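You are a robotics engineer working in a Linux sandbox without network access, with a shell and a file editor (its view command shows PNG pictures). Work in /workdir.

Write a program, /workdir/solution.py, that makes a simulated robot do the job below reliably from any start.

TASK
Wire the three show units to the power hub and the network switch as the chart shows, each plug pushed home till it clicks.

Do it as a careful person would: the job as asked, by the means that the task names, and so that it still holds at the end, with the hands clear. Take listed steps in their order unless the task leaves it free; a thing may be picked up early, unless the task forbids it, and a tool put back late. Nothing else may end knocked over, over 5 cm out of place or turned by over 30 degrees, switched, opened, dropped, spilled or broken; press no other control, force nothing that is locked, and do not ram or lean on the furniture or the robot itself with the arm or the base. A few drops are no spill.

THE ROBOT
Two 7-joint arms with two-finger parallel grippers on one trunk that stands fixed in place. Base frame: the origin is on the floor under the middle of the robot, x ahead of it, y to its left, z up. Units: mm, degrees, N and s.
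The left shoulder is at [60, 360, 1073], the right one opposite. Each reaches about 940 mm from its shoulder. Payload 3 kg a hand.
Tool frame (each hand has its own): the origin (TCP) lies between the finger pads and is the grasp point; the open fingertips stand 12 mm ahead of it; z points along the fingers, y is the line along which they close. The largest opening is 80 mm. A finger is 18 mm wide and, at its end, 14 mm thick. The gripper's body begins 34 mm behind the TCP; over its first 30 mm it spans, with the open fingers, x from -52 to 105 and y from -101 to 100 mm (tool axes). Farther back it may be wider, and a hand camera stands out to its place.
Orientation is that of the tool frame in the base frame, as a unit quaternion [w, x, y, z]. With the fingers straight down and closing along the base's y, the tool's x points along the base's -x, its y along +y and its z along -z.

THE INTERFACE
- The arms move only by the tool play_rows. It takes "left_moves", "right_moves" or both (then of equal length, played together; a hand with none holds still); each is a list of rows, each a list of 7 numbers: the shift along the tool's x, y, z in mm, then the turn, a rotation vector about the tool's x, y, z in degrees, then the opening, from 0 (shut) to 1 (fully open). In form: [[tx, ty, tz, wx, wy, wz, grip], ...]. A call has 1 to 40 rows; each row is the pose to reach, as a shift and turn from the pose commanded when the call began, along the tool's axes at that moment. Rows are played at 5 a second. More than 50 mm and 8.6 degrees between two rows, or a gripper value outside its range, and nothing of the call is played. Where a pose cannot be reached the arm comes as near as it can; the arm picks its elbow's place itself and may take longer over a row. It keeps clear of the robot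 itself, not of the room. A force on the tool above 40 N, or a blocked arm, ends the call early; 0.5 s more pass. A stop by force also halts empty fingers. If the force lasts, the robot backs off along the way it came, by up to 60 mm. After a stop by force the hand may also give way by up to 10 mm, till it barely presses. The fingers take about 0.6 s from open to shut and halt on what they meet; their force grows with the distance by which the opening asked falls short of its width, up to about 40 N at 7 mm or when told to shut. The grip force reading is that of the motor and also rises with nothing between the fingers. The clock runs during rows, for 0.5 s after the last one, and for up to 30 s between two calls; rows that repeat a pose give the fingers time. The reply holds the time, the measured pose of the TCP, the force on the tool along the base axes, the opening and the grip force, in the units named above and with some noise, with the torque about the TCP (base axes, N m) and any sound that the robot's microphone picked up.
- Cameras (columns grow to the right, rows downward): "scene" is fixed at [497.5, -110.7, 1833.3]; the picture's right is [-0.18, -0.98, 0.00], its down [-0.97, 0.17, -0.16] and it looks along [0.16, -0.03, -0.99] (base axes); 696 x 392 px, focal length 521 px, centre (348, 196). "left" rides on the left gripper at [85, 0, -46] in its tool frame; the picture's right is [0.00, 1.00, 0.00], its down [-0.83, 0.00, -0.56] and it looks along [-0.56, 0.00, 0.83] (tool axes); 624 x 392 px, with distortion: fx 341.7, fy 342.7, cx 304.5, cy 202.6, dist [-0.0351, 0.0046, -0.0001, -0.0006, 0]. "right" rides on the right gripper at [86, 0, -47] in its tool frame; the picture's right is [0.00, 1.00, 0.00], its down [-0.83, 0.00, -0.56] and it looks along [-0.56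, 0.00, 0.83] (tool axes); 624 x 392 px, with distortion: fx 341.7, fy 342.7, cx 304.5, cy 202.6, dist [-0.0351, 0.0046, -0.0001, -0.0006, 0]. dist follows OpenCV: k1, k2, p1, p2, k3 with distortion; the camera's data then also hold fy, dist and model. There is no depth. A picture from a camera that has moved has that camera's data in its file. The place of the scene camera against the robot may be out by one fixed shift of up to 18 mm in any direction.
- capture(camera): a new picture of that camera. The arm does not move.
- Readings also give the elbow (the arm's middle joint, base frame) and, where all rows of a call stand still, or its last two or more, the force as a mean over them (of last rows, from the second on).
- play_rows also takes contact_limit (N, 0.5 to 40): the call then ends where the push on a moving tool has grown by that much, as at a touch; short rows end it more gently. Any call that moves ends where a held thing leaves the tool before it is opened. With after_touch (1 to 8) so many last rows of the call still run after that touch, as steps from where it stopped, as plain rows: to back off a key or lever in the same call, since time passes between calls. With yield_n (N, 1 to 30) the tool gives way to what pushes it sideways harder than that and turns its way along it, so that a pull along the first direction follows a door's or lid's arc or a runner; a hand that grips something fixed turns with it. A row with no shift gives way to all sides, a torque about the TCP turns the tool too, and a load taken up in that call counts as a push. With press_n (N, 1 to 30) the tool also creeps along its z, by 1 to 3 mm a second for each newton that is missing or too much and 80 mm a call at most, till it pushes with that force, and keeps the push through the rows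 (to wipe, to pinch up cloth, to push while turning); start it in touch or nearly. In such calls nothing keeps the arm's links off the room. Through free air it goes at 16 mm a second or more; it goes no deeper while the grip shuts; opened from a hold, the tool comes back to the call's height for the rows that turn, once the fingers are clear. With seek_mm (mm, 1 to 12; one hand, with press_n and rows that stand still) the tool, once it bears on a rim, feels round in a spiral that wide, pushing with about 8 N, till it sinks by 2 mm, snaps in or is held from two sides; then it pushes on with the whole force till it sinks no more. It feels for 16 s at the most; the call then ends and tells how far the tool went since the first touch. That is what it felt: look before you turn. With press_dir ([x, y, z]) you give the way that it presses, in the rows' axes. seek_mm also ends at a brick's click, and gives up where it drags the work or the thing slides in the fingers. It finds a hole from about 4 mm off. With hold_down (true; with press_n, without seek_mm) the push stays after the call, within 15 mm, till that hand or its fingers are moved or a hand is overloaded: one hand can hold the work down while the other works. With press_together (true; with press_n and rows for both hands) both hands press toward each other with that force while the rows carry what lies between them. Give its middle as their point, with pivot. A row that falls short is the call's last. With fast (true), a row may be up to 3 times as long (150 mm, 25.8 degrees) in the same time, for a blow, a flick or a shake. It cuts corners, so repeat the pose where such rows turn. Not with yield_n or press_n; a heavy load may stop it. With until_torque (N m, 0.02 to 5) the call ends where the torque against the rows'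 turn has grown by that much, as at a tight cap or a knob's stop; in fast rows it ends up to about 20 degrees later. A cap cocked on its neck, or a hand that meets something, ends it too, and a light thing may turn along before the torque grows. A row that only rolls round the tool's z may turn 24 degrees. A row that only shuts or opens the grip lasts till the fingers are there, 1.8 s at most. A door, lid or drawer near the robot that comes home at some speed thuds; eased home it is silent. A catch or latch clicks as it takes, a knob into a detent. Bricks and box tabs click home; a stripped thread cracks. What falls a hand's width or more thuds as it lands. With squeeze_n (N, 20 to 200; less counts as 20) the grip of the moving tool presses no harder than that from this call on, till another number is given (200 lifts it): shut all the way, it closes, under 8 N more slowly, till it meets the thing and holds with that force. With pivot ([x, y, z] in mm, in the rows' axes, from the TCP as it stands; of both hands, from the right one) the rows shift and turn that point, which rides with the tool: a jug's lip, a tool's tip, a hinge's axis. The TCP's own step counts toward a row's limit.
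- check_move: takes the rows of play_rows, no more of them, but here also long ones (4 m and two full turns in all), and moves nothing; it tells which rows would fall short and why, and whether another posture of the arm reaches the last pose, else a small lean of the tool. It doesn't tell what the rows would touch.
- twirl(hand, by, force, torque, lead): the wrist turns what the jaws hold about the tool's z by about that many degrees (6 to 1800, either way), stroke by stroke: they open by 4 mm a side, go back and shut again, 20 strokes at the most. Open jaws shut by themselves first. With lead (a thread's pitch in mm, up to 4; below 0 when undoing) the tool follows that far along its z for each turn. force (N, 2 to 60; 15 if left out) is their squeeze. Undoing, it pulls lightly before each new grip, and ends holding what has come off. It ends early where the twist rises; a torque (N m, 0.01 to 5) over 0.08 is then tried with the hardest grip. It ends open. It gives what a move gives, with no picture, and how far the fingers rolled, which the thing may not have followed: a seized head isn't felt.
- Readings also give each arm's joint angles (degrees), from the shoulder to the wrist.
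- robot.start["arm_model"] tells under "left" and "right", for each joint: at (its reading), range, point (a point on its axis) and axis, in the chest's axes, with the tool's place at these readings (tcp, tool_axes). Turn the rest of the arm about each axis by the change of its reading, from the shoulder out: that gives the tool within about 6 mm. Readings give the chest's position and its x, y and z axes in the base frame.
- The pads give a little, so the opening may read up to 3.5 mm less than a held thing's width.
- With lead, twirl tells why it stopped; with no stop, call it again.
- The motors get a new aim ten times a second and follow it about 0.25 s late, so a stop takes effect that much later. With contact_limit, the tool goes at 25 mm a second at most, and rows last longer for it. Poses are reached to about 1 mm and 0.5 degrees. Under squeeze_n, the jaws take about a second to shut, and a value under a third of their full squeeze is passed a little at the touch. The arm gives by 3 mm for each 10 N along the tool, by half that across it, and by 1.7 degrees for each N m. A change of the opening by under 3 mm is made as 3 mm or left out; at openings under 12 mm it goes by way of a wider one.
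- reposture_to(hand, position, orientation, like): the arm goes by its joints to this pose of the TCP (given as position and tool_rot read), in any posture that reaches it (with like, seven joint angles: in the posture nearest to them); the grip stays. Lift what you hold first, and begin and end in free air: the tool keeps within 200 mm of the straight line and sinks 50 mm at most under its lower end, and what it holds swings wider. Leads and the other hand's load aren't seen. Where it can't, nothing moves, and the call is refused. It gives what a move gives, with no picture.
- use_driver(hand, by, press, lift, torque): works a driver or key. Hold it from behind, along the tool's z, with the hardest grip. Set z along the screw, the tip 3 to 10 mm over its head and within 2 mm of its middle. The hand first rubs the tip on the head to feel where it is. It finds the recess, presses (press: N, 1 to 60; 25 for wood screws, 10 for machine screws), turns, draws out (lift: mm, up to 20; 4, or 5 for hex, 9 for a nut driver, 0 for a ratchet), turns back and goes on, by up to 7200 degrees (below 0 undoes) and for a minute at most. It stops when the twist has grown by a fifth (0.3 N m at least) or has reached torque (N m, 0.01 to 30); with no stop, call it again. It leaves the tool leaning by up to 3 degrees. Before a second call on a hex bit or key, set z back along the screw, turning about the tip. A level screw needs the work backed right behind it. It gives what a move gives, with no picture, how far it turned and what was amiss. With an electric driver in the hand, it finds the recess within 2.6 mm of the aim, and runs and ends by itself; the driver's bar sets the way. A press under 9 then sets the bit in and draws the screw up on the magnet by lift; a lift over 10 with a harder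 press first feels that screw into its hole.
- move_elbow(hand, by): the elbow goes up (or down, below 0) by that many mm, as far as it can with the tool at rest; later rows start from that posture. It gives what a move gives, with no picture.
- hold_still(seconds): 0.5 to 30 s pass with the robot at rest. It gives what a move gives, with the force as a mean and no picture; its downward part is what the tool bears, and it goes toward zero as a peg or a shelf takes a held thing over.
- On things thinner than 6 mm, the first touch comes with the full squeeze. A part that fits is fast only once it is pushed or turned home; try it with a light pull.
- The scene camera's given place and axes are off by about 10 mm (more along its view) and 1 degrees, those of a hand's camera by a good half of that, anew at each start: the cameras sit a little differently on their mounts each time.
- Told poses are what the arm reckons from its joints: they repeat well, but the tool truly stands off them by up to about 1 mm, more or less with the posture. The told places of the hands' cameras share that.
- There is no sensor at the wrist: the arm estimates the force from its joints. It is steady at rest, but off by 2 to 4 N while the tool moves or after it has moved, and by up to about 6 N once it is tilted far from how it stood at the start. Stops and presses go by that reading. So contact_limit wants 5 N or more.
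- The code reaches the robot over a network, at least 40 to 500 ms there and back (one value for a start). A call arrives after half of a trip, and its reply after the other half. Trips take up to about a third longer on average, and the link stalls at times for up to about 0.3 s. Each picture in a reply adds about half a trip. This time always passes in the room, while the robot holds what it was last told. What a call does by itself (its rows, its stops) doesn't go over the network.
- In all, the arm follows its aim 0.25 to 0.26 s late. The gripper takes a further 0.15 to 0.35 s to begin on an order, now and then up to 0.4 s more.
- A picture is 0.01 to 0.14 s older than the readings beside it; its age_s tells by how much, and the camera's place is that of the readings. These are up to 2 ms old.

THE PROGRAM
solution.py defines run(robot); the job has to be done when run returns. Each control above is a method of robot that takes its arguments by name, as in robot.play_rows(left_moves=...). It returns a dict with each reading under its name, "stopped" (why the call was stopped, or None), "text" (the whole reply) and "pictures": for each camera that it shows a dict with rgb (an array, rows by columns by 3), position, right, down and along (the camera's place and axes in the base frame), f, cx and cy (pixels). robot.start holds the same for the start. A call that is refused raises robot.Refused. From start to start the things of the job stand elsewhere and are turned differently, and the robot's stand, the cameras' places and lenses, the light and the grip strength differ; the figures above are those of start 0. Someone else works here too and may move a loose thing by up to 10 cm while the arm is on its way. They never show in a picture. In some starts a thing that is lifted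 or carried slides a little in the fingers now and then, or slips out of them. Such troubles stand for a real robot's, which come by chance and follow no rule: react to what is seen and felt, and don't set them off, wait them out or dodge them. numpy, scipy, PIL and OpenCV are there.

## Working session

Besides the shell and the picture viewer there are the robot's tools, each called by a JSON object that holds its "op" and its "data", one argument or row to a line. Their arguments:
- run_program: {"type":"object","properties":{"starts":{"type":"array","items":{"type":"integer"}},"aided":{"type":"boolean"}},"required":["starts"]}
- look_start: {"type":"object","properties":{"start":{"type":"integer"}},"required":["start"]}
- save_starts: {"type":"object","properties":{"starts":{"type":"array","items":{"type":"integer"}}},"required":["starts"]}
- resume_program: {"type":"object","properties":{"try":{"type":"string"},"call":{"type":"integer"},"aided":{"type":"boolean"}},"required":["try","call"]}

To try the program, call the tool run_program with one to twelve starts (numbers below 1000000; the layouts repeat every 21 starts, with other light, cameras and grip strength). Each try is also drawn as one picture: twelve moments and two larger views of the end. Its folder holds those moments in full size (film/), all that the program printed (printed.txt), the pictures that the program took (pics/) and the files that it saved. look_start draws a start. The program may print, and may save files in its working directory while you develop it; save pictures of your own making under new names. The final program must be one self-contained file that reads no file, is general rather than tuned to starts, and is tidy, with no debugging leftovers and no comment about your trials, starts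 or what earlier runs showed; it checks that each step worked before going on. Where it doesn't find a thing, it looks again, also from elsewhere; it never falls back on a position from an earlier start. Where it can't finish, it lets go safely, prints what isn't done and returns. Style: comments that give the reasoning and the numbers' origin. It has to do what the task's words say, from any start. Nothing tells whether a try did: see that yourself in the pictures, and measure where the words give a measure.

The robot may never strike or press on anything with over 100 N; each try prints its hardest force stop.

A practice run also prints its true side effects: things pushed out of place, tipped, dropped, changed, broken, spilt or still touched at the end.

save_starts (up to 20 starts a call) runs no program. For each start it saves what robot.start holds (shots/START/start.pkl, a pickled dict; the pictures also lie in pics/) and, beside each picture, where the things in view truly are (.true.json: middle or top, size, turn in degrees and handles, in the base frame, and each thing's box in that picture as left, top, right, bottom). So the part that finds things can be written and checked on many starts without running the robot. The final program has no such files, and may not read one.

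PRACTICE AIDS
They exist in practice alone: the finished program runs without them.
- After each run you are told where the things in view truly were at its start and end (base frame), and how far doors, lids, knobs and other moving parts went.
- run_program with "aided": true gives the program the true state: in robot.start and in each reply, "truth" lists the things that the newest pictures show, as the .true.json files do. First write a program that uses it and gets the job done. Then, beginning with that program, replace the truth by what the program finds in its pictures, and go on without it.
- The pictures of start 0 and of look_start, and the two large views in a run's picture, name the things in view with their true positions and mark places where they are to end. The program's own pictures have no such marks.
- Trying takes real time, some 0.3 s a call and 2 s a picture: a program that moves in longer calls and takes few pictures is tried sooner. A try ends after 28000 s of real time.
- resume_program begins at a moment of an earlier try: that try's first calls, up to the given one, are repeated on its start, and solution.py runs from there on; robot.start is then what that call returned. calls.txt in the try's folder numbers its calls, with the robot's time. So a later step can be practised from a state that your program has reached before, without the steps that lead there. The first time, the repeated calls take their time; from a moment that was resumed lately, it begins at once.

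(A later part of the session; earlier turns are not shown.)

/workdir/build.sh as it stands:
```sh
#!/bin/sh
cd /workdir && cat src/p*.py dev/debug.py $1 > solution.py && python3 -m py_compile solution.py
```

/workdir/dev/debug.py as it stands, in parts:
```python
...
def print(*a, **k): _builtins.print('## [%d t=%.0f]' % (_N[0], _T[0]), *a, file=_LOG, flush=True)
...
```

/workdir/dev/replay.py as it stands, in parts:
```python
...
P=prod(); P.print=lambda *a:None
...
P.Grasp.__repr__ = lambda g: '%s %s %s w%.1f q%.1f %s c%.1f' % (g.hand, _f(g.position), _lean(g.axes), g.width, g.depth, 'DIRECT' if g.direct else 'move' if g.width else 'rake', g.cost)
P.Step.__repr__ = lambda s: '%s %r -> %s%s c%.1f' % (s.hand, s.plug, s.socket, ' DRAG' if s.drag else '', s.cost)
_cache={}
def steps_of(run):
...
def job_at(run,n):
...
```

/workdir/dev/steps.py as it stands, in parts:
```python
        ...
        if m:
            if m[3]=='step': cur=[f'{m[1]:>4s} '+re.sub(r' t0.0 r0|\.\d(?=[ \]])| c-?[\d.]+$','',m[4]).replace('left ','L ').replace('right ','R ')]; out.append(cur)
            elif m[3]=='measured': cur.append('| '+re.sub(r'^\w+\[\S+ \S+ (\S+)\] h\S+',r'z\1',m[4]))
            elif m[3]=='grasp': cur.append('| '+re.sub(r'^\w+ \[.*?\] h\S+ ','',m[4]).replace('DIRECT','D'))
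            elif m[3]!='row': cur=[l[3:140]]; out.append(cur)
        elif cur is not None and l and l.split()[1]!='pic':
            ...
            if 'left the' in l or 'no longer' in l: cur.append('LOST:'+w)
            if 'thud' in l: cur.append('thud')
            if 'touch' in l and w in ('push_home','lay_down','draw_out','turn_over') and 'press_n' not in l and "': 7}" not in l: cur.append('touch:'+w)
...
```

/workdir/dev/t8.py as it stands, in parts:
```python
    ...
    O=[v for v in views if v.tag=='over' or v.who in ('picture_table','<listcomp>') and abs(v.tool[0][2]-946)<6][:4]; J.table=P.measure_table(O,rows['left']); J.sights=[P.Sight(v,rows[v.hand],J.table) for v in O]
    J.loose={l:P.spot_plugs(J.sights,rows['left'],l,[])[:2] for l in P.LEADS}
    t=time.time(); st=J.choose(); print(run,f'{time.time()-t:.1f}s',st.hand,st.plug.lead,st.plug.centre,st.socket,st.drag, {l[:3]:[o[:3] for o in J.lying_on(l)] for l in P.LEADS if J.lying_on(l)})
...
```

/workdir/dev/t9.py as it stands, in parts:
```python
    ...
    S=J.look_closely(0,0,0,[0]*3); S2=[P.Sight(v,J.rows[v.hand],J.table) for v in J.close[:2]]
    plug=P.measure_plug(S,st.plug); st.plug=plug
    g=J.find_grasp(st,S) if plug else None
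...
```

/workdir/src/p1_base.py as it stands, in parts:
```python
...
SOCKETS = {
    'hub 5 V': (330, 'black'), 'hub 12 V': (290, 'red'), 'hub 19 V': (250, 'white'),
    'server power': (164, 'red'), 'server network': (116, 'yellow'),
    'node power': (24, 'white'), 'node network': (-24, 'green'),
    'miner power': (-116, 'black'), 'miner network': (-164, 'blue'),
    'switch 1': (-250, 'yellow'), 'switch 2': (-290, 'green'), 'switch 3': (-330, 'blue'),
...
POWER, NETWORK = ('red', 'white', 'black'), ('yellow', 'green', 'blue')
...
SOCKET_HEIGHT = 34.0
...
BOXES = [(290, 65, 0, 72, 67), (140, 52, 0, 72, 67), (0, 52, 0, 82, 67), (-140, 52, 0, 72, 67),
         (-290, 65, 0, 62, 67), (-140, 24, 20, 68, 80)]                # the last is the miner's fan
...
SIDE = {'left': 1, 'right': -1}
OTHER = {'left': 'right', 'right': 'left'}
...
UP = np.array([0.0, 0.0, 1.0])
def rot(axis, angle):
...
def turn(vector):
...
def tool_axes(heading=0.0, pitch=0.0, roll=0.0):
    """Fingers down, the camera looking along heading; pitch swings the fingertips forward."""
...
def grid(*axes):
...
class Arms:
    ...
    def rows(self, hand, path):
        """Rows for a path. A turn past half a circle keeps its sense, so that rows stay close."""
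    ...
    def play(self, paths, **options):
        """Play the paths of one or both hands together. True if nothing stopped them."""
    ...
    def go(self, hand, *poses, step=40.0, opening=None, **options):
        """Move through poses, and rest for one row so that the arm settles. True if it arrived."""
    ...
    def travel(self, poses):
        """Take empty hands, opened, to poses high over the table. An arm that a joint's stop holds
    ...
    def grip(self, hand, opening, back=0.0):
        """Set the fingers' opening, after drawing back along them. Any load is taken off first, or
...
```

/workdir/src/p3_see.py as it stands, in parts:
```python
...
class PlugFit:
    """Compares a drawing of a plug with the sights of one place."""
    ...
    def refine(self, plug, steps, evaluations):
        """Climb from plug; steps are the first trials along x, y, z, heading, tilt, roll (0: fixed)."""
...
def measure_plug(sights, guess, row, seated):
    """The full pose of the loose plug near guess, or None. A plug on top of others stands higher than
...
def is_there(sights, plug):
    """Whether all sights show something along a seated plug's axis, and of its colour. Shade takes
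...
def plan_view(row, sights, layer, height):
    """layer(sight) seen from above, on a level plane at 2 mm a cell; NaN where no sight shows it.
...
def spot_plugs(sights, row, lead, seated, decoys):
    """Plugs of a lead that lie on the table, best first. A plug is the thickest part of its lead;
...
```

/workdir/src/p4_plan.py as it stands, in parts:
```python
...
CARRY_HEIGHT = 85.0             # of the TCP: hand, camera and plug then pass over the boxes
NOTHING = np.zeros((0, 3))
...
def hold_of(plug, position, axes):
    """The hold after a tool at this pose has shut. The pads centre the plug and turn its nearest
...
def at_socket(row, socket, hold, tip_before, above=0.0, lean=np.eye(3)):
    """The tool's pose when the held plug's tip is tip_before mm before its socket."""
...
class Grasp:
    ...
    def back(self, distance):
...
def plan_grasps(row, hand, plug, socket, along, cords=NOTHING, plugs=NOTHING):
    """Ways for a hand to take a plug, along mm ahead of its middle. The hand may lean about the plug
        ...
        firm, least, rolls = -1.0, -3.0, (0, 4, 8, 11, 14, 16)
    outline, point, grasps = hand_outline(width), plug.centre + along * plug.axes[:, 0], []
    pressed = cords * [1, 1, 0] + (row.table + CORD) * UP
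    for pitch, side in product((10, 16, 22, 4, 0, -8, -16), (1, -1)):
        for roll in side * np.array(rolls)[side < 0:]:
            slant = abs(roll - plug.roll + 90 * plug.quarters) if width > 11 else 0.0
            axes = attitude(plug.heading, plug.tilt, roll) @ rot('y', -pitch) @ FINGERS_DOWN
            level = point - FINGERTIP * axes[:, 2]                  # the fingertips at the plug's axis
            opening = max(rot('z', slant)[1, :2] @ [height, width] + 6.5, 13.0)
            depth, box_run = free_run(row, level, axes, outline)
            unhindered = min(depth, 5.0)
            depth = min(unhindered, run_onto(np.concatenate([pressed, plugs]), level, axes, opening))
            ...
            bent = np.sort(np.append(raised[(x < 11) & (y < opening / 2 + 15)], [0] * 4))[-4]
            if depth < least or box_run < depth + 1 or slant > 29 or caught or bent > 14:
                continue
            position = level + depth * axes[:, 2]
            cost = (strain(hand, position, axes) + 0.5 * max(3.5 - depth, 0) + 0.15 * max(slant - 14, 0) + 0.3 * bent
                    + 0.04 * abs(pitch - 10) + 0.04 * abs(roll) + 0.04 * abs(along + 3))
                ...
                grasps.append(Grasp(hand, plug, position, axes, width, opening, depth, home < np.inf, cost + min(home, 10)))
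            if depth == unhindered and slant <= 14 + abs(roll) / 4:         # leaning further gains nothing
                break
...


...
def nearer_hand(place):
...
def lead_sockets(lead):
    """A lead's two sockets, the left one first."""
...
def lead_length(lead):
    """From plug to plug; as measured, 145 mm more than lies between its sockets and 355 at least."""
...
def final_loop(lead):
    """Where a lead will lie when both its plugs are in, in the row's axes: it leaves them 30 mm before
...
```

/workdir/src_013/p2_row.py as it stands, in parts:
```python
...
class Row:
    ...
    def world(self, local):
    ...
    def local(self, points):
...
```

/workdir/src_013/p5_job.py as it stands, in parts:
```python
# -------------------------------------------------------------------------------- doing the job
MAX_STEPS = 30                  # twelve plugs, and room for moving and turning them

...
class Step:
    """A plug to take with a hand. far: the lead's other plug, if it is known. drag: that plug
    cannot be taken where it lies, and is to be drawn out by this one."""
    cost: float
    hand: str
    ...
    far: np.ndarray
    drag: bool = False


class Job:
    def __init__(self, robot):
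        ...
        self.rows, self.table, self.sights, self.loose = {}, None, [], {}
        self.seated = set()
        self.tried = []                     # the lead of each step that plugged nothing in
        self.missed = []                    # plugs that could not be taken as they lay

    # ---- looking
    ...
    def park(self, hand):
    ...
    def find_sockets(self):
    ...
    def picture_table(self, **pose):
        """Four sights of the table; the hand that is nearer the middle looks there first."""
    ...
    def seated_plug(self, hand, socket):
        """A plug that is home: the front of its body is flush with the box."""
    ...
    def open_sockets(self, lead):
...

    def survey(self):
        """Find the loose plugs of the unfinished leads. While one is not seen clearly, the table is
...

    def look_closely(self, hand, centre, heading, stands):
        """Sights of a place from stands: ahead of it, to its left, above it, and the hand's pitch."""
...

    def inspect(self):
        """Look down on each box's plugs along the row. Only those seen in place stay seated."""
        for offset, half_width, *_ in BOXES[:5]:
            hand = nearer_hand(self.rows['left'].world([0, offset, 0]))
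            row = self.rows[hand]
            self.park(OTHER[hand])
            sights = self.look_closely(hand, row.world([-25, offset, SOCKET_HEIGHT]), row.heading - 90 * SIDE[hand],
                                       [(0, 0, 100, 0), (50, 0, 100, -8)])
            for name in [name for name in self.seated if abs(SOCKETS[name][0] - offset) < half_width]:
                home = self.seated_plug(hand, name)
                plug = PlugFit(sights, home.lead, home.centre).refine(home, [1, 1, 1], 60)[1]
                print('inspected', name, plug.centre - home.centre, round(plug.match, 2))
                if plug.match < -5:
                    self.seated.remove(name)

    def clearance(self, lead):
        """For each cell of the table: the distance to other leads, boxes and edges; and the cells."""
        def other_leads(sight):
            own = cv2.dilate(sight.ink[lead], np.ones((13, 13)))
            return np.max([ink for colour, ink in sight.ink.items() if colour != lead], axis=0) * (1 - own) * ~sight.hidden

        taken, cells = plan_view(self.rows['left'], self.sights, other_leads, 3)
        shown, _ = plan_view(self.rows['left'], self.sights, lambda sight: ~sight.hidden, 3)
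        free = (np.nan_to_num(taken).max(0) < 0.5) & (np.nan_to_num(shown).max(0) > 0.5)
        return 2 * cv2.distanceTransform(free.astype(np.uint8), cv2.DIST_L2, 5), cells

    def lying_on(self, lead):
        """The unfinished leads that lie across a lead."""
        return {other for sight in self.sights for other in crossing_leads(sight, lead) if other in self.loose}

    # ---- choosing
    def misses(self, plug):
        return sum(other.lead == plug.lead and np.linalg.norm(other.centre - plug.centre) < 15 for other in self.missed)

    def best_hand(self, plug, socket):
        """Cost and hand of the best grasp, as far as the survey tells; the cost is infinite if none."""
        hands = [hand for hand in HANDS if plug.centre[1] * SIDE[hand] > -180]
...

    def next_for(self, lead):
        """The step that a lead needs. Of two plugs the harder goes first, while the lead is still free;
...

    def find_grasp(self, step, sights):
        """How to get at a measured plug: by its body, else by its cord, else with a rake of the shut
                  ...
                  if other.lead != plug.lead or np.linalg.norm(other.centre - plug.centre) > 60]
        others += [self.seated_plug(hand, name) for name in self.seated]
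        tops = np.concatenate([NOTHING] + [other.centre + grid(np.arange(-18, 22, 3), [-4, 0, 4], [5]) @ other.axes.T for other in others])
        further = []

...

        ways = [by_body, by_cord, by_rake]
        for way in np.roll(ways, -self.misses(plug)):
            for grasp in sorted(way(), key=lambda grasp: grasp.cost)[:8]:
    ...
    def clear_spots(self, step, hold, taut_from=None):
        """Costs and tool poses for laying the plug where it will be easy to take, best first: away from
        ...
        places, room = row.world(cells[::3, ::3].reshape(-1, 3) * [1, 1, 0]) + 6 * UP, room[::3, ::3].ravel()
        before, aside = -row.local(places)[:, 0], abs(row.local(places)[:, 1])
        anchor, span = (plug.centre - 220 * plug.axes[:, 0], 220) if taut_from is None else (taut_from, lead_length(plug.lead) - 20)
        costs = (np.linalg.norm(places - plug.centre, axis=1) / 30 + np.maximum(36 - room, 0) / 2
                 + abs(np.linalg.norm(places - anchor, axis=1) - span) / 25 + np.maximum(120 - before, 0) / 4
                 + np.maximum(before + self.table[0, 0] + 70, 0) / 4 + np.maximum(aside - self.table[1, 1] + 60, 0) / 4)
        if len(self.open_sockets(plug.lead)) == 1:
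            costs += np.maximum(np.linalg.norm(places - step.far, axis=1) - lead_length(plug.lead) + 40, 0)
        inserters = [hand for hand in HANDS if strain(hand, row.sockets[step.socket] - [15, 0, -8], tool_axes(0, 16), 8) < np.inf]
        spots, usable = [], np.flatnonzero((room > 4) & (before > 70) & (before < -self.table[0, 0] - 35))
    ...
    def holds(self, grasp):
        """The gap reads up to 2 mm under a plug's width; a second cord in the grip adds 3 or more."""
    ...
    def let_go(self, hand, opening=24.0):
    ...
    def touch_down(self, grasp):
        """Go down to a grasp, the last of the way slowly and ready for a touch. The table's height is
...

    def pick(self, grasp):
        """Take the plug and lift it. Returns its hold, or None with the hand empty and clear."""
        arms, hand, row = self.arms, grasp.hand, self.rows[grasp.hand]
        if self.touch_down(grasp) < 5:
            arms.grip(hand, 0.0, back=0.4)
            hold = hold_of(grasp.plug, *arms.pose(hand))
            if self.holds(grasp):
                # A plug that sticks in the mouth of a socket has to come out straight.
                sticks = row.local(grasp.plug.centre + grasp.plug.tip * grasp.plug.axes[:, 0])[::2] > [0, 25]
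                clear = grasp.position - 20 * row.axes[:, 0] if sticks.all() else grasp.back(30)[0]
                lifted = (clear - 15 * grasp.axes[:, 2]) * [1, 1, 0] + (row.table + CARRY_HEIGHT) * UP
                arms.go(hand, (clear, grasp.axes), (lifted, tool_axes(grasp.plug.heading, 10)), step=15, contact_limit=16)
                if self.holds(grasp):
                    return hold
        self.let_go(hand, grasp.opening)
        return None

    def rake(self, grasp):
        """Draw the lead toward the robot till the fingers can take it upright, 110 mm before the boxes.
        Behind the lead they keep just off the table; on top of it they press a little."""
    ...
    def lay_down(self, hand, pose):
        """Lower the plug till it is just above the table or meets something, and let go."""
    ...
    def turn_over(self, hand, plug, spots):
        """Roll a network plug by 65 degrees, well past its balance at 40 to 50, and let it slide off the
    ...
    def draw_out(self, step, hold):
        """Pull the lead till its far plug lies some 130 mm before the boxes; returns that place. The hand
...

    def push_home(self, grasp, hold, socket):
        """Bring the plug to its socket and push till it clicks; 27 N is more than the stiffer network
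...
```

```bash
cd /workdir && python3 - <<'EOF'
def sub(f, a, b):
    s=open(f).read(); assert s.count(a)==1, (f,a,s.count(a)); open(f,'w').write(s.replace(a,b))
def between(f,a,b,new):
    s=open(f).read(); i=s.index(a); j=s.index(b,i) if b else len(s); open(f,'w').write(s[:i]+new+s[j:])
p4,p5='src/p4_plan.py','src/p5_job.py'
sub(p4,"opening = max(rot('z', slant)[1, :2] @ [height, width] + 6.5, 13.0)","opening = max(width * np.cos(np.radians(slant)) + height * np.sin(np.radians(slant)) + 6.5, 13.0)")
sub(p4,"if depth == unhindered and slant <= 14 + abs(roll) / 4:         # leaning further gains nothing","if depth == unhindered and slant <= 14:                 # leaning further gains nothing")
sub(p5,'''    cannot be taken where it lies, and is to be drawn out by this one."""''','''    cannot be taken where it lies, and is to be drawn out by this one. aside: the plug is only to be
    moved out of another lead's way."""''')
sub(p5,"    drag: bool = False\n","    drag: bool = False\n    aside: bool = False\n")
sub(p5,"""        self.seated = set()
        self.tried = []                     # the lead of each step that plugged nothing in
        self.missed = []                    # plugs that could not be taken as they lay
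""","""        self.clicked = set()                # sockets at which a click was heard
        self.seated = set()                 # those of them whose plug is still there
        self.tried = []                     # the lead of each step that plugged nothing in
        self.missed = []                    # plugs that could not be taken as they lay
        self.decoys = []                    # supposed plugs that a close look did not bear out
        self.set_aside = set()              # sockets whose plug was moved out of the way
""")
between(p5,"    def survey(self):","    def look_closely",'''    def seated_plugs(self, hand, lead):
        return [self.seated_plug(hand, name) for name in lead_sockets(lead) if name in self.seated]

    def survey(self):
        """Find the loose plugs of the unfinished leads. While one is not seen clearly, the table is
        looked at from another place. The pale tip of a network plug can pass for a white plug, so
        the network plugs are found first."""
        self.sights = []
        for pose in ({}, dict(before=150.0, above=170.0, pitch=4.0)):
            self.sights += self.picture_table(**pose)
            self.loose, tips, clear = {}, [], True
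            for lead in filter(self.open_sockets, NETWORK + POWER):
                decoys = [plug.centre for plug in self.decoys if plug.lead == lead] + tips * (lead == 'white')
                wanted = len(self.open_sockets(lead))
                self.loose[lead] = spot_plugs(self.sights, self.rows['left'], lead, self.seated_plugs('left', lead), decoys)[:wanted]
                tips += [plug.centre + 17 * plug.axes[:, 0] for plug in self.loose[lead] if lead in NETWORK]
                clear &= sum(plug.match > 0.25 for plug in self.loose[lead]) == wanted
            if clear:
                break

''')
between(p5,"    def inspect(self):","    def lying_on",'''    def inspect(self):
        """Look down on each box's plugs along the row; only those seen in place count as seated.
        Returns by how much each of them seems to stand out of its socket."""
        proud = {}
        for offset, half_width, *_ in BOXES[:5]:
            names = [name for name in self.clicked if abs(SOCKETS[name][0] - offset) < half_width]
            if not names:
                continue
            hand = nearer_hand(self.rows['left'].world([0, offset, 0]))
            row = self.rows[hand]
            self.park(OTHER[hand])
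            sights = self.look_closely(hand, row.world([-25, offset, SOCKET_HEIGHT]), row.heading - 90 * SIDE[hand],
                                       [(-70, 0, 100, 10), (-10, 0, 100, 0)])
            for name in names:
                home = self.seated_plug(hand, name)
                if is_there(sights, home):
                    plug = PlugFit(sights, home.lead, home.centre).refine(home, [1, 1, 0], 40)[1]
                    proud[name] = (home.centre - plug.centre) @ row.axes[:, 0]
        print('inspected', {name: round(x, 1) for name, x in proud.items()})
        for name in self.seated - set(proud): print('unseated', name)
        self.seated = set(proud)
        return proud

    def clearance(self, lead):
        """For each cell of the table: the distance to other leads, boxes and edges; and the cells."""
        def other_leads(sight):
            own = cv2.dilate(sight.ink[lead], np.ones((13, 13)))        # with its pale parts and its shade
            return np.max([ink * (1 - own * (colour in ('white', 'black')))
                           for colour, ink in sight.ink.items() if colour != lead], axis=0) * ~sight.hidden

        taken, cells = plan_view(self.rows['left'], self.sights, other_leads, 3)
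        shown, _ = plan_view(self.rows['left'], self.sights, lambda sight: ~sight.hidden, 3)
        free = (np.nan_to_num(taken).max(0) < 0.5) & (np.nan_to_num(shown).max(0) > 0.5)
        return 2 * cv2.distanceTransform(free.astype(np.uint8), cv2.DIST_L2, 5), cells

''')
between(p5,"    def next_for(self, lead):","    def find_grasp",'''    def steps_for(self, lead):
        """A step for each loose plug of a lead. The left plug goes to the left socket."""
        row, sockets = self.rows['left'], self.open_sockets(lead)
        ends = sorted(self.loose[lead], key=lambda plug: -row.local(plug.centre)[1])
        if len(ends) == 1 < len(sockets) and ends[0].axes[:, 0] @ row.axes[:, 1] < 0:
            sockets = sockets[1:]                       # a plug that points right is the right end
        fixed = [row.sockets[name] for name in lead_sockets(lead) if name in self.seated]
        return [Step(*self.best_hand(plug, socket), plug, socket, (fixed + [end.centre for end in ends if end is not plug] + [None])[0])
                for plug, socket in zip(ends, sockets)]

    def next_for(self, lead):
        """The step that a lead needs. Of two plugs the harder goes first, while the lead is still free;
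        if only one can be taken, the other is drawn out by it."""
        steps = self.steps_for(lead)
        easy = [step for step in steps if step.cost < np.inf and self.misses(step.plug) < 3]
        if not easy:
            return min(steps, key=lambda step: (self.misses(step.plug), self.rows['left'].local(step.plug.centre)[0]))
        step = max(easy, key=lambda step: step.cost)
        step.drag = len(easy) < 2 and len(self.open_sockets(lead)) == 2
        return step

    def in_the_way(self, lead):
        """The plugs of other leads that a lead will lie on when both its plugs are in."""
        return [plug for other, plugs in self.loose.items() if other != lead for plug in plugs
                if np.linalg.norm(final_loop(lead) - self.rows['left'].local(plug.centre)[:2], axis=1).min() < 24]

    def choose(self):
        """The next step. A lead that is begun is finished first. Else that lead is taken which lies on
        top, nearest the boxes and clear of others, and whose arch will cover the fewest plugs; these are
        moved aside first. A lead that keeps giving trouble has to wait."""
        row, steps = self.rows['left'], []
        for lead, ends in self.loose.items():
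            if not ends:
                continue
            step, begun = self.next_for(lead), len(self.open_sockets(lead)) == 1
            room, cells = self.clearance(lead)
            crowding = sum(max(24 - room.flat[np.argmin(np.linalg.norm(cells - row.local(plug.centre), axis=-1))], 0) for plug in ends)
            step.cost = (-30 * begun - 3 * (self.tried[-1:] == [lead]) + 5 * max(self.tried.count(lead) - 2, 0)
                         + (8 + 8 * step.drag) * len(self.lying_on(lead)) + crowding / 10 + 2.5 * len(self.in_the_way(lead))
                         + 20 * (step.far is None) + 30 * (step.plug.match < 0.25) + 50 * (self.misses(step.plug) > 2)
                         - max(row.local(plug.centre)[0] for plug in ends) / 15)
            steps.append(step)
        best = min(steps, key=lambda step: step.cost, default=None)
        for plug in self.in_the_way(best.plug.lead) if best else []:
            step = next(step for step in self.steps_for(plug.lead) if step.plug is plug)
            if step.cost < 13 and step.socket not in self.set_aside and plug.match > 0.25:
                self.set_aside.add(step.socket)
                step.aside = True
                return step
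        return best

''')
sub(p5,"""        others += [self.seated_plug(hand, name) for name in self.seated]
        tops = np.concatenate([NOTHING] + [other.centre + grid(np.arange(-18, 22, 3), [-4, 0, 4], [5]) @ other.axes.T for other in others])
""","""        # A push on the first 40 mm of its cord would lever a seated plug out.
        others = [(other, -18) for other in others] + [(self.seated_plug(hand, name), -60) for name in self.seated]
        tops = np.concatenate([NOTHING] + [other.centre + grid(np.arange(end, 22, 3), [-4, 0, 4], [5]) @ other.axes.T
                                           for other, end in others])
""")
sub(p5,"        ways = [by_body, by_cord, by_rake]\n","        ways = [by_body] if step.aside else [by_body, by_cord, by_rake]\n")
sub(p5,"""        before, aside = -row.local(places)[:, 0], abs(row.local(places)[:, 1])
""","""        before, aside = -row.local(places)[:, 0], abs(row.local(places)[:, 1])
        if step.aside:
            arches = np.concatenate([final_loop(lead) for lead in self.loose if lead != plug.lead])
            room = np.minimum(room, cKDTree(arches).query(row.local(places)[:, :2])[0] - 10)
""")
sub(p5,"""            costs += np.maximum(np.linalg.norm(places - step.far, axis=1) - lead_length(plug.lead) + 40, 0)
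""","""            # The cord leaves its socket straight, and the bend takes up some of its length.
            costs += np.maximum(np.linalg.norm(places - step.far, axis=1) - lead_length(plug.lead) + 80, 0) / 2
""")
between(p5,"    def pick(self, grasp):","    def rake(self",'''    def pick(self, grasp):
        """Take the plug and lift it. Returns its hold, or None with the hand empty and clear. The plug
        is lifted toward its cord, which slackens it and draws the plug out from under other leads."""
        arms, hand, row = self.arms, grasp.hand, self.rows[grasp.hand]
        if self.touch_down(grasp) < 5:
            grasp.direct &= arms.grip(hand, 0.0, back=0.4)          # a jolt would have shifted the plug
            hold = hold_of(grasp.plug, *arms.pose(hand))
            if self.holds(grasp):
                # A plug that sticks in the mouth of a socket has to come out straight.
                sticks = row.local(grasp.plug.centre + grasp.plug.tip * grasp.plug.axes[:, 0])[::2] > [0, 25]
                clear = grasp.position - 20 * row.axes[:, 0] if sticks.all() else grasp.back(20)[0] - 12 * grasp.plug.axes[:, 0]
                lifted = (clear - 15 * grasp.axes[:, 2] - 12 * grasp.plug.axes[:, 0]) * [1, 1, 0] + (row.table + CARRY_HEIGHT) * UP
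                arms.go(hand, (clear, grasp.axes), (lifted, tool_axes(grasp.plug.heading, 10)), step=15, contact_limit=16)
                if self.holds(grasp):
                    return hold
        self.let_go(hand, grasp.opening)
        return None

''')
between(p5,"    def push_home(self","", '''    def press(self, grasp, hold, socket):
        """Push till the plug clicks; 27 N is more than the stiffer network plugs take. The robot feels
        for the hole itself. A plug that sticks in it is rocked a little. True if it clicked."""
        arms, hand, row = self.arms, grasp.hand, self.rows[grasp.hand]
        clicks, push = arms.clicks, dict(press_n=27, press_dir=(arms.pose(hand)[1].T @ row.axes[:, 0]).tolist())
        arms.play({hand: [arms.pose(hand)] * 5}, seek_mm=5, **push)
        if arms.clicks == clicks and self.holds(grasp):
            before = (at_socket(row, socket, hold, 0)[0] - arms.pose(hand)[0]) @ row.axes[:, 0]
            leans = [np.eye(3)] * 4 + [turn([0, 4 * np.cos(a), 2 * np.sin(a)]) for a in np.linspace(0, 4 * np.pi, 16)]
            arms.play({hand: [at_socket(row, socket, hold, before, lean=lean) for lean in leans + [np.eye(3)] * 4]}, **push)
        return arms.clicks > clicks

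    def push_home(self, grasp, hold, socket):
        """Bring the plug to its socket and push it home. If that fails, draw it back; it is still held."""
        arms, hand, row = self.arms, grasp.hand, self.rows[grasp.hand]
        arrived = arms.go(hand, at_socket(row, socket, hold, 25, 40), at_socket(row, socket, hold, 12), step=20, contact_limit=14)
        if arrived and self.holds(grasp):
            arms.go(hand, at_socket(row, socket, hold, 1.5), step=4, contact_limit=10)
            if self.press(grasp, hold, socket):
                return True
        position, axes = arms.pose(hand)
        position = position - 25 * row.axes[:, 0]
        arms.go(hand, (position, axes), (position + 40 * UP, axes), step=10)
        return False

    def press_again(self, socket):
        """Take a plug where it stands in its socket and push it. True if it clicked: it had been loose."""
        hand = nearer_hand(self.rows['left'].sockets[socket])
        row, plug, clicks = self.rows[hand], self.seated_plug(hand, socket), self.arms.clicks
        self.park(OTHER[hand])
        for grasp in sorted(plan_grasps(row, hand, plug, socket, -7), key=lambda grasp: grasp.cost)[:1]:
            self.arms.travel({hand: grasp.back(90)})
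            if self.touch_down(grasp) < 3 and self.arms.grip(hand, 0.0) and self.holds(grasp):
                self.arms.play({hand: [self.arms.pose(hand)] * 20}, press_n=27, press_dir=(grasp.axes.T @ row.axes[:, 0]).tolist())
            self.let_go(hand, 22.0)
        return self.arms.clicks > clicks

    def check_sockets(self):
        """See which plugs are still in. If more were heard to come out than are missing, one stands
        loose in its socket; it is sought among those that seem to stand out most."""
        expected = len(self.seated) - self.arms.pops
        proud = self.inspect()
        if len(self.seated) > expected:
            any(self.press_again(name) for name in sorted(proud, key=proud.get, reverse=True)[:4])
        self.arms.pops = 0

    def carry_out(self, step):
        """One step. True if it left a plug seated."""
        hand, seen = step.hand, step.plug
        self.park(OTHER[hand])
        sights = self.look_closely(hand, seen.centre, seen.heading, [(-5, 55, 100, 12), (-5, -55, 100, 12), (55, 0, 85, -18)])
        step.plug = measure_plug(sights, seen, self.rows[hand], self.seated_plugs(hand, seen.lead))
        print('measured', step.plug)
        if step.plug is None:
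            self.decoys.append(seen)
            return False
        grasp = self.find_grasp(step, sights)
        print('grasp', grasp)
        if grasp and not grasp.width:
            self.rake(grasp)
        hold = self.pick(grasp) if grasp and grasp.width else None
        if hold is None:
            self.missed.append(seen)
            return False
        self.missed, self.decoys = [], []
        taut_from = self.draw_out(step, hold) if step.drag else None
        if grasp.direct and not step.aside and self.holds(grasp) and self.push_home(grasp, hold, step.socket):
            self.clicked.add(step.socket)
            self.seated.add(step.socket)
            self.let_go(hand, 22.0)
            return True
        if not self.holds(grasp):
            self.let_go(hand)
            return False
        spots = self.clear_spots(step, hold, taut_from)
        if step.drag or not (step.plug.quarters and self.turn_over(hand, step.plug, spots)):
            self.lay_down(hand, spots[0][1] if spots else grasp.back(0))
        return False

    def wire(self):
        self.find_sockets()
        for _ in range(MAX_STEPS):
            self.survey()
            step = self.choose()
            print('step', step)
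            if step and not self.carry_out(step) and not step.aside:
                self.tried.append(lead)
            if step is None or self.arms.pops or len(self.seated) == len(SOCKETS):
                self.check_sockets()
            if len(self.seated) == len(SOCKETS):
                return


def run(robot):
    job = Job(robot)
    try:
        job.wire()
    except GiveUp as reason:
        print('Stopped:', reason)
    if len(job.rows) == 2:
        job.picture_table()
    print('Not plugged in:', ', '.join(name for name in SOCKETS if name not in job.seated))
''')
sub(p5,"self.tried.append(lead)","self.tried.append(SOCKETS[step.socket][1])")
sub(p5,"MAX_STEPS = 30 ","MAX_STEPS = 40 ")
sub('dev/debug.py',"' DRAG' if s.drag else ''","' DRAG' * s.drag + ' ASIDE' * s.aside")
sub('dev/replay.py',"' DRAG' if s.drag else ''","' DRAG' * s.drag + ' ASIDE' * s.aside")
sub('dev/t9.py',"plug=P.measure_plug(S,st.plug)","plug=P.measure_plug(S,st.plug,J.rows[st.hand],J.seated_plugs(st.hand,st.plug.lead))")
sub('dev/t8.py',"l,[])[:2]","l,[],[])[:2]")
EOF
cat > dev/t12.py <<'EOF'
"""Replay choose() and the grasp at every step of runs."""
from replay import *
import time
for run in sys.argv[1:]:
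    print('==',run); aside=set()
    for s in steps_of(run):
        J,st=job_at(run,s['n']); J.set_aside=aside; t=time.time(); c=J.choose()
        S=J.look_closely(0,0,0,[0]*3)
        st.plug=P.measure_plug(S,st.plug,J.rows[st.hand],J.seated_plugs(st.hand,st.plug.lead))
        if len(J.close)<2: J.look_closely=lambda *a:[]
        g=J.find_grasp(st,S) if st.plug else None
        print(s['n'],re.sub(r' t0.0 r0|\.\d(?=[ \]])','',str(c)),'||',s['lead'],'None' if not st.plug else re.sub(r'^\w+ \[.*?\] h\S+ ','',str(g)))
EOF
./build.sh && cd dev && (python3 t12.py 013_start0 013_start7 > /tmp/a.txt & python3 t12.py 013_start18 013_start9 > /tmp/b.txt; wait; cat /tmp/a.txt /tmp/b.txt)
```

```text
== 013_start0
43 left red[662 308 744] h102 m0.73 -> hub 12 V DRAG c3.7 || red p10 r-0 w10.2 q3.9 DIRECT c0.0
73 left red[700 41 744] h-19 m0.75 -> server power c-22.5 || red p5 r8 w10.2 q2.6 DIRECT c0.8
103 right blue[583 -185 744] h113 m0.78 -> miner network c9.3 || blue p8 r-0 w14.0 q5.0 DIRECT c0.0
133 right blue[683 -530 744] h-71 m0.81 -> switch 3 c-21.7 || blue p10 r-0 w14.0 q3.6 DIRECT c0.0
163 right white[656 -72 744] h-105 m0.88 -> node power ASIDE c2.2 || yellow p-9 r0 w14.0 q3.9 move c11.2
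187 right yellow[670 4 744] h113 m0.38 -> server network ASIDE c1.4 || white p8 r-0 w10.2 q5.0 DIRECT c2.3
212 left white[689 182 744] h60 m0.47 -> hub 19 V c-15.9 || white None
234 left white[689 182 744] h61 m0.49 -> hub 19 V c-16.0 || white None
262 left white[679 -170 744] h-52 m0.87 -> hub 19 V c-17.0 || white p16 r0 w10.2 q5.0 DIRECT c0.2
286 right yellow[670 4 744] h113 m0.54 -> server network c10.9 || yellow p15 r-0 w14.0 q3.4 DIRECT c0.5
309 right yellow[685 -411 744] h-78 m0.32 -> switch 1 c-21.0 || yellow p10 r-4 w4.4 q3.6 move c14.8
333 right green[733 -514 744] h-88 m0.49 -> switch 2 DRAG c5.7 || green p10 r-0 w14.0 q3.8 DIRECT c0.0
358 right green[718 -194 744] h21 m0.62 -> node network c-24.0 || green p9 r-0 w14.0 q4.6 DIRECT c0.0
382 right black[609 -385 744] h-95 m0.69 -> miner power c11.7 || black p11 r-0 w10.2 q3.5 DIRECT c0.0
406 left black[631 202 744] h86 m0.54 -> hub 5 V c-18.0 || black p2 r-8 w10.2 q3.0 DIRECT c1.0
== 013_start7
43 right blue[680 -1 745] h89 m0.80 -> miner network ASIDE c0.0 || green p6 r-0 w14.0 q5.0 DIRECT c0.0
68 right green[713 -142 745] h15 m0.57 -> node network c-13.8 || green p20 r-0 w14.0 q4.7 DIRECT c0.5
92 left yellow[652 253 745] h94 m0.51 -> server network ASIDE c0.0 || red p10 r0 w10.2 q3.2 DIRECT c0.2
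116 left red[695 194 745] h-13 m0.58 -> server power c-19.9 || red p-0 r-8 w10.2 q3.7 DIRECT c0.6
140 left white[660 465 745] h94 m0.92 -> hub 19 V c7.4 || white p10 r0 w10.2 q4.1 DIRECT c0.0
170 left white[688 75 745] h-86 m0.93 -> node power c-22.6 || white p11 r-0 w10.2 q4.2 DIRECT c0.0
200 right blue[680 -2 745] h90 m0.68 -> miner network c9.8 || blue p-10 r4 w14.0 q0.6 move c12.9
230 right blue[685 -378 745] h-71 m0.85 -> switch 3 c-21.8 || blue p9 r-0 w14.0 q4.2 DIRECT c0.0
260 right black[622 -141 745] h-94 m0.70 -> miner power c14.9 || black p11 r-0 w10.2 q4.3 DIRECT c0.1
290 left black[621 444 745] h90 m0.71 -> hub 5 V c-15.1 || black p11 r-0 w10.2 q3.5 DIRECT c0.0
320 left yellow[653 254 745] h93 m0.13 -> server network c42.9 || yellow p15 r0 w0.0 q0.0 rake c0.2
354 left yellow[641 257 745] h93 m0.30 -> server network c13.4 || yellow p15 r0 w0.0 q0.0 rake c0.2
378 left yellow[618 258 745] h98 m0.57 -> server network c12.9 || yellow p1 r0 w14.0 q5.0 DIRECT c0.0
402 right yellow[648 -274 745] h-99 m0.56 -> switch 1 c-18.8 || yellow p10 r-0 w14.0 q4.1 DIRECT c0.0
== 013_start18
43 left yellow[666 95 744] h84 m0.57 -> server network ASIDE c0.2 || red p10 r-0 w10.2 q3.4 DIRECT c0.0
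67 left red[689 61 744] h-23 m0.73 -> server power c-19.3 || red p5 r0 w10.2 q5.0 DIRECT c0.0
91 right blue[712 -122 744] h39 m0.43 -> miner network c7.2 || green p10 r-14 w14.0 q-0.8 DIRECT c3.3
110 right blue[711 -121 744] h45 m0.43 -> miner network ASIDE c0.2 || green p10 r0 w14.0 q3.7 DIRECT c0.0
141 right green[693 -197 744] h29 m0.69 -> node network c-19.6 || green p8 r-0 w14.0 q5.0 DIRECT c0.0
165 right blue[711 -121 744] h45 m0.44 -> miner network c7.5 || blue p4 r-8 w4.4 q2.7 move c16.2
188 left white[706 -38 744] h-86 m0.64 -> node power c8.6 || blue p8 r-0 w14.0 q4.8 DIRECT c0.0
212 right blue[532 -475 744] h-115 m0.64 -> switch 3 c-10.5 || blue p5 r-8 w14.0 q1.8 DIRECT c1.4
236 left white[706 -38 744] h-86 m0.91 -> node power c8.6 || white p4 r8 w10.2 q2.7 move c11.1
259 right white[686 -42 744] h-91 m0.90 -> node power c10.0 || white p11 r-0 w10.2 q5.0 DIRECT c0.3
288 left white[671 226 744] h84 m0.84 -> hub 19 V c-19.0 || white p10 r0 w10.2 q4.5 DIRECT c0.0
312 left yellow[666 95 744] h84 m0.36 -> server network c12.0 || yellow p10 r0 w14.0 q4.3 DIRECT c0.0
335 left yellow[666 95 744] h84 m0.35 -> server network c-19.4 || yellow p10 r0 w4.4 q1.4 move c13.2
362 left yellow[658 89 744] h85 m0.37 -> server network c-18.9 || yellow p10 r-0 w4.4 q5.0 move c13.8
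386 left yellow[657 89 744] h87 m0.33 -> server network c-18.9 || yellow p4 r-0 w4.4 q3.8 move c13.8
414 left yellow[667 75 744] h68 m0.26 -> server network c-19.7 || yellow p11 r-0 w14.0 q0.8 move c16.1
438 right black[580 -306 744] h-95 m0.61 -> miner power c10.8 || black p11 r0 w10.2 q3.6 DIRECT c0.0
461 left black[638 285 744] h83 m0.76 -> hub 5 V c-19.3 || black p11 r0 w10.2 q3.5 DIRECT c0.0
== 013_start9
49 left yellow[745 297 744] h79 m0.51 -> server network ASIDE c3.1 || red p11 r0 w10.2 q4.1 DIRECT c0.0
80 left red[661 120 744] h-38 m0.81 -> server power c-17.8 || red p-1 r-4 w10.2 q3.4 DIRECT c0.5
110 left white[646 -0 744] h-79 m0.90 -> node power ASIDE c0.2 || yellow p15 r-0 w0.0 q0.0 rake c1.4
139 left yellow[746 297 744] h78 m0.37 -> server network c9.7 || yellow p15 r-0 w0.0 q0.0 rake c1.4
168 left yellow[690 286 744] h82 m0.55 -> server network c11.3 || yellow p9 r0 w14.0 q4.9 DIRECT c0.0
198 right yellow[669 -245 744] h-102 m0.62 -> switch 1 c-19.6 || yellow p10 r-4 w14.0 q2.8 DIRECT c1.7
228 right green[583 80 744] h98 m0.66 -> node network c11.9 || green p10 r0 w14.0 q4.2 DIRECT c0.1
258 right green[687 -324 744] h-66 m0.65 -> switch 2 c-20.8 || green p15 r4 w14.0 q5.0 DIRECT c0.2
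282 right blue[659 -391 744] h-118 m0.70 -> switch 3 DRAG c-4.3 || blue p11 r-0 w14.0 q4.0 DIRECT c0.1
307 right blue[656 -204 744] h15 m0.44 -> miner network c-20.1 || blue p13 r0 w11.5 q5.0 move c10.0
330 right blue[526 -118 744] h122 m0.48 -> miner network c-9.5 || blue p10 r-0 w14.0 q4.2 DIRECT c0.0
354 left white[633 -1 744] h-81 m0.87 -> node power c17.3 || white p10 r-0 w10.2 q4.9 DIRECT c0.0
377 left white[634 1 744] h-79 m0.88 -> node power c-10.9 || white p9 r-0 w10.2 q5.0 DIRECT c0.2
401 left black[617 189 744] h131 m0.52 -> hub 5 V c11.4 || black p5 r-0 w10.2 q5.0 DIRECT c3.9
425 right black[654 -195 744] h-92 m0.62 -> miner power c-18.6 || black p6 r8 w10.2 q2.6 DIRECT c5.0
```

```bash
cd /workdir/dev && python3 t9.py 013_start7:200 013_start0:309 013_start18:165 013_start9:425
```

```text
013_start7:200 blue[680.7 -1.7 745.7] h90 t-1.5 r1 m0.78 | right [681.4 10.2 756.7] h91 p-10 r4 w14.0 q0.6 move c12.9
013_start0:309 yellow[683.3 -413.1 746.8] h-75 t-7.5 r4 m0.55 | right [672.0 -355.2 757.9] h-79 p10 r-4 w4.4 q3.6 move c14.8
013_start18:165 blue[711.0 -121.1 747.3] h47 t1.5 r87 m0.82 | right [670.3 -163.3 755.0] h48 p4 r-8 w4.4 q2.7 move c16.2
013_start9:425 black[655.1 -196.7 745.5] h-94 t2.1 r0 m0.57 | right [654.4 -188.7 754.6] h-94 p6 r8 w10.2 q2.6 DIRECT c5.0
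```

View /workdir/v/a.png

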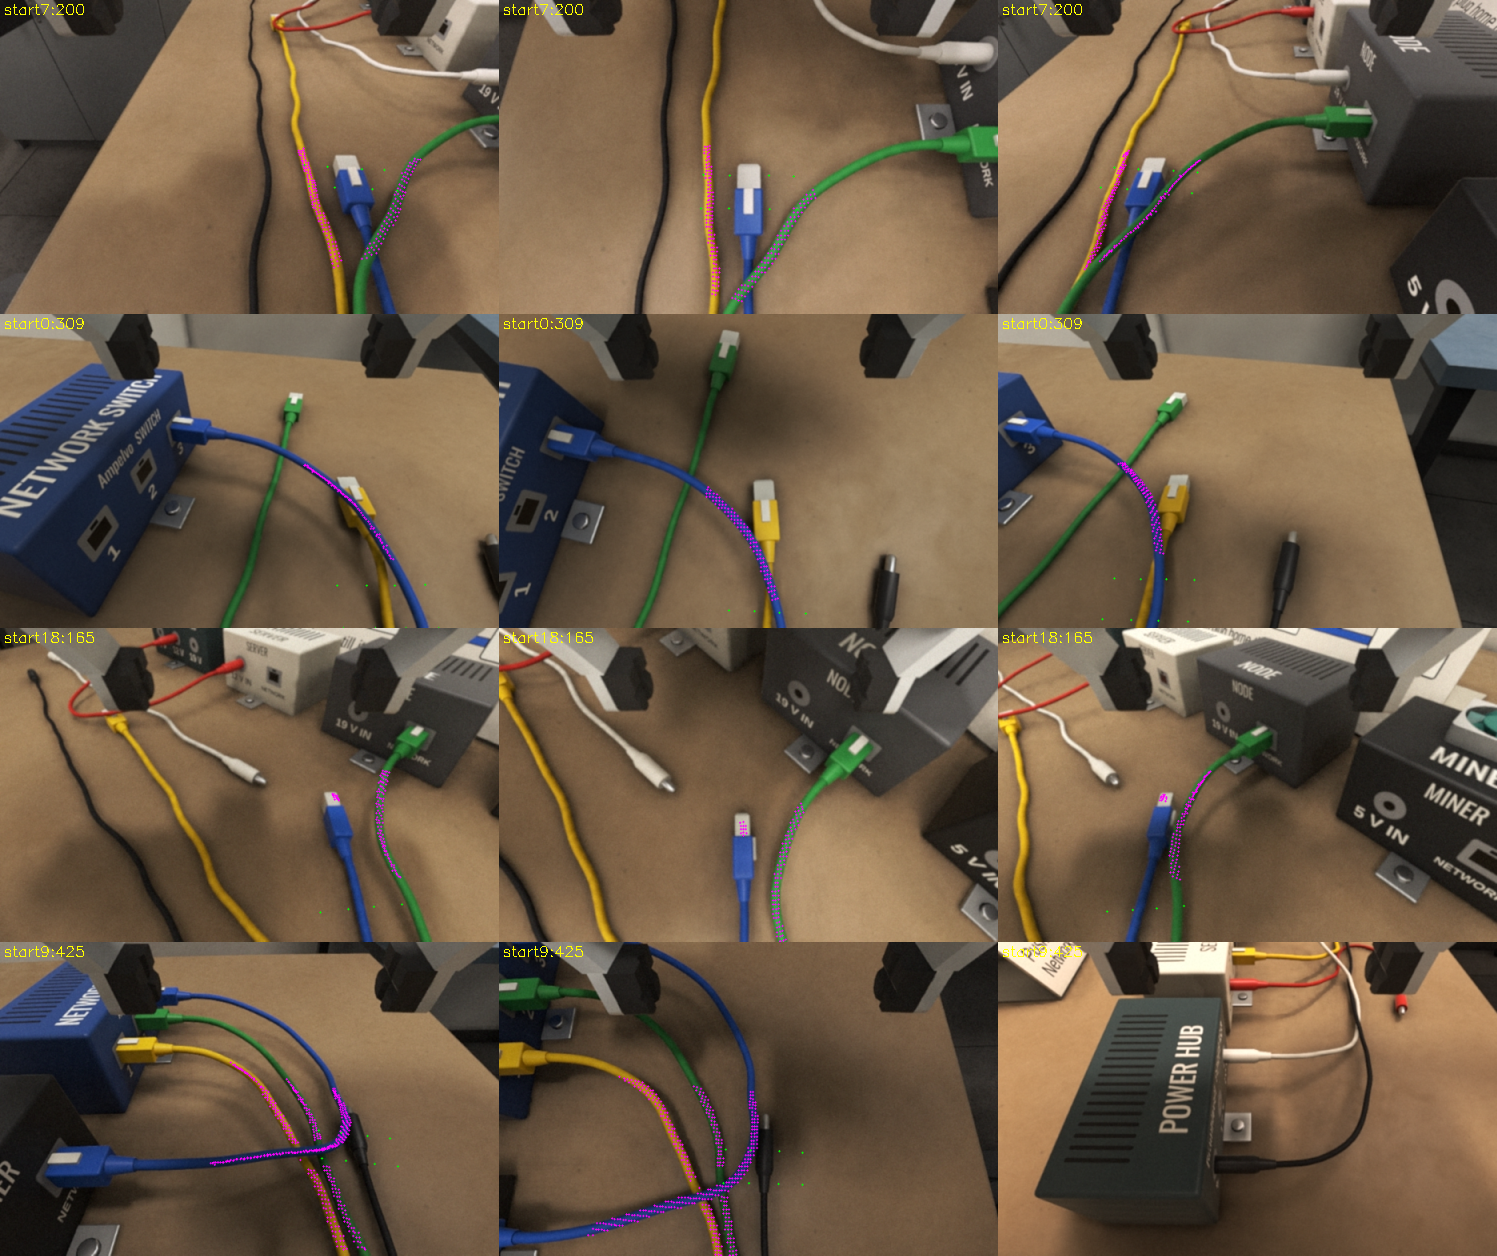

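```bash
cd /workdir && sed -i 's/ or caught or bent > 14:/ or caught:/; s/ + 0.3 \* bent/ + 0.15 * bent/' src/p4_plan.py && sed -i "s/elif m\[3\]!='row'/elif m[3] not in ('row','inspected')/; s/if 'thud' in l: cur.append('thud')/if 'thud' in l: cur.append('thud')\n            if 'pop' in l: cur.append('POP:'+w)\n            if w=='press_again' and w not in cur: cur.append(w)/" dev/steps.py && ./build.sh
```

```text
(no output)
```

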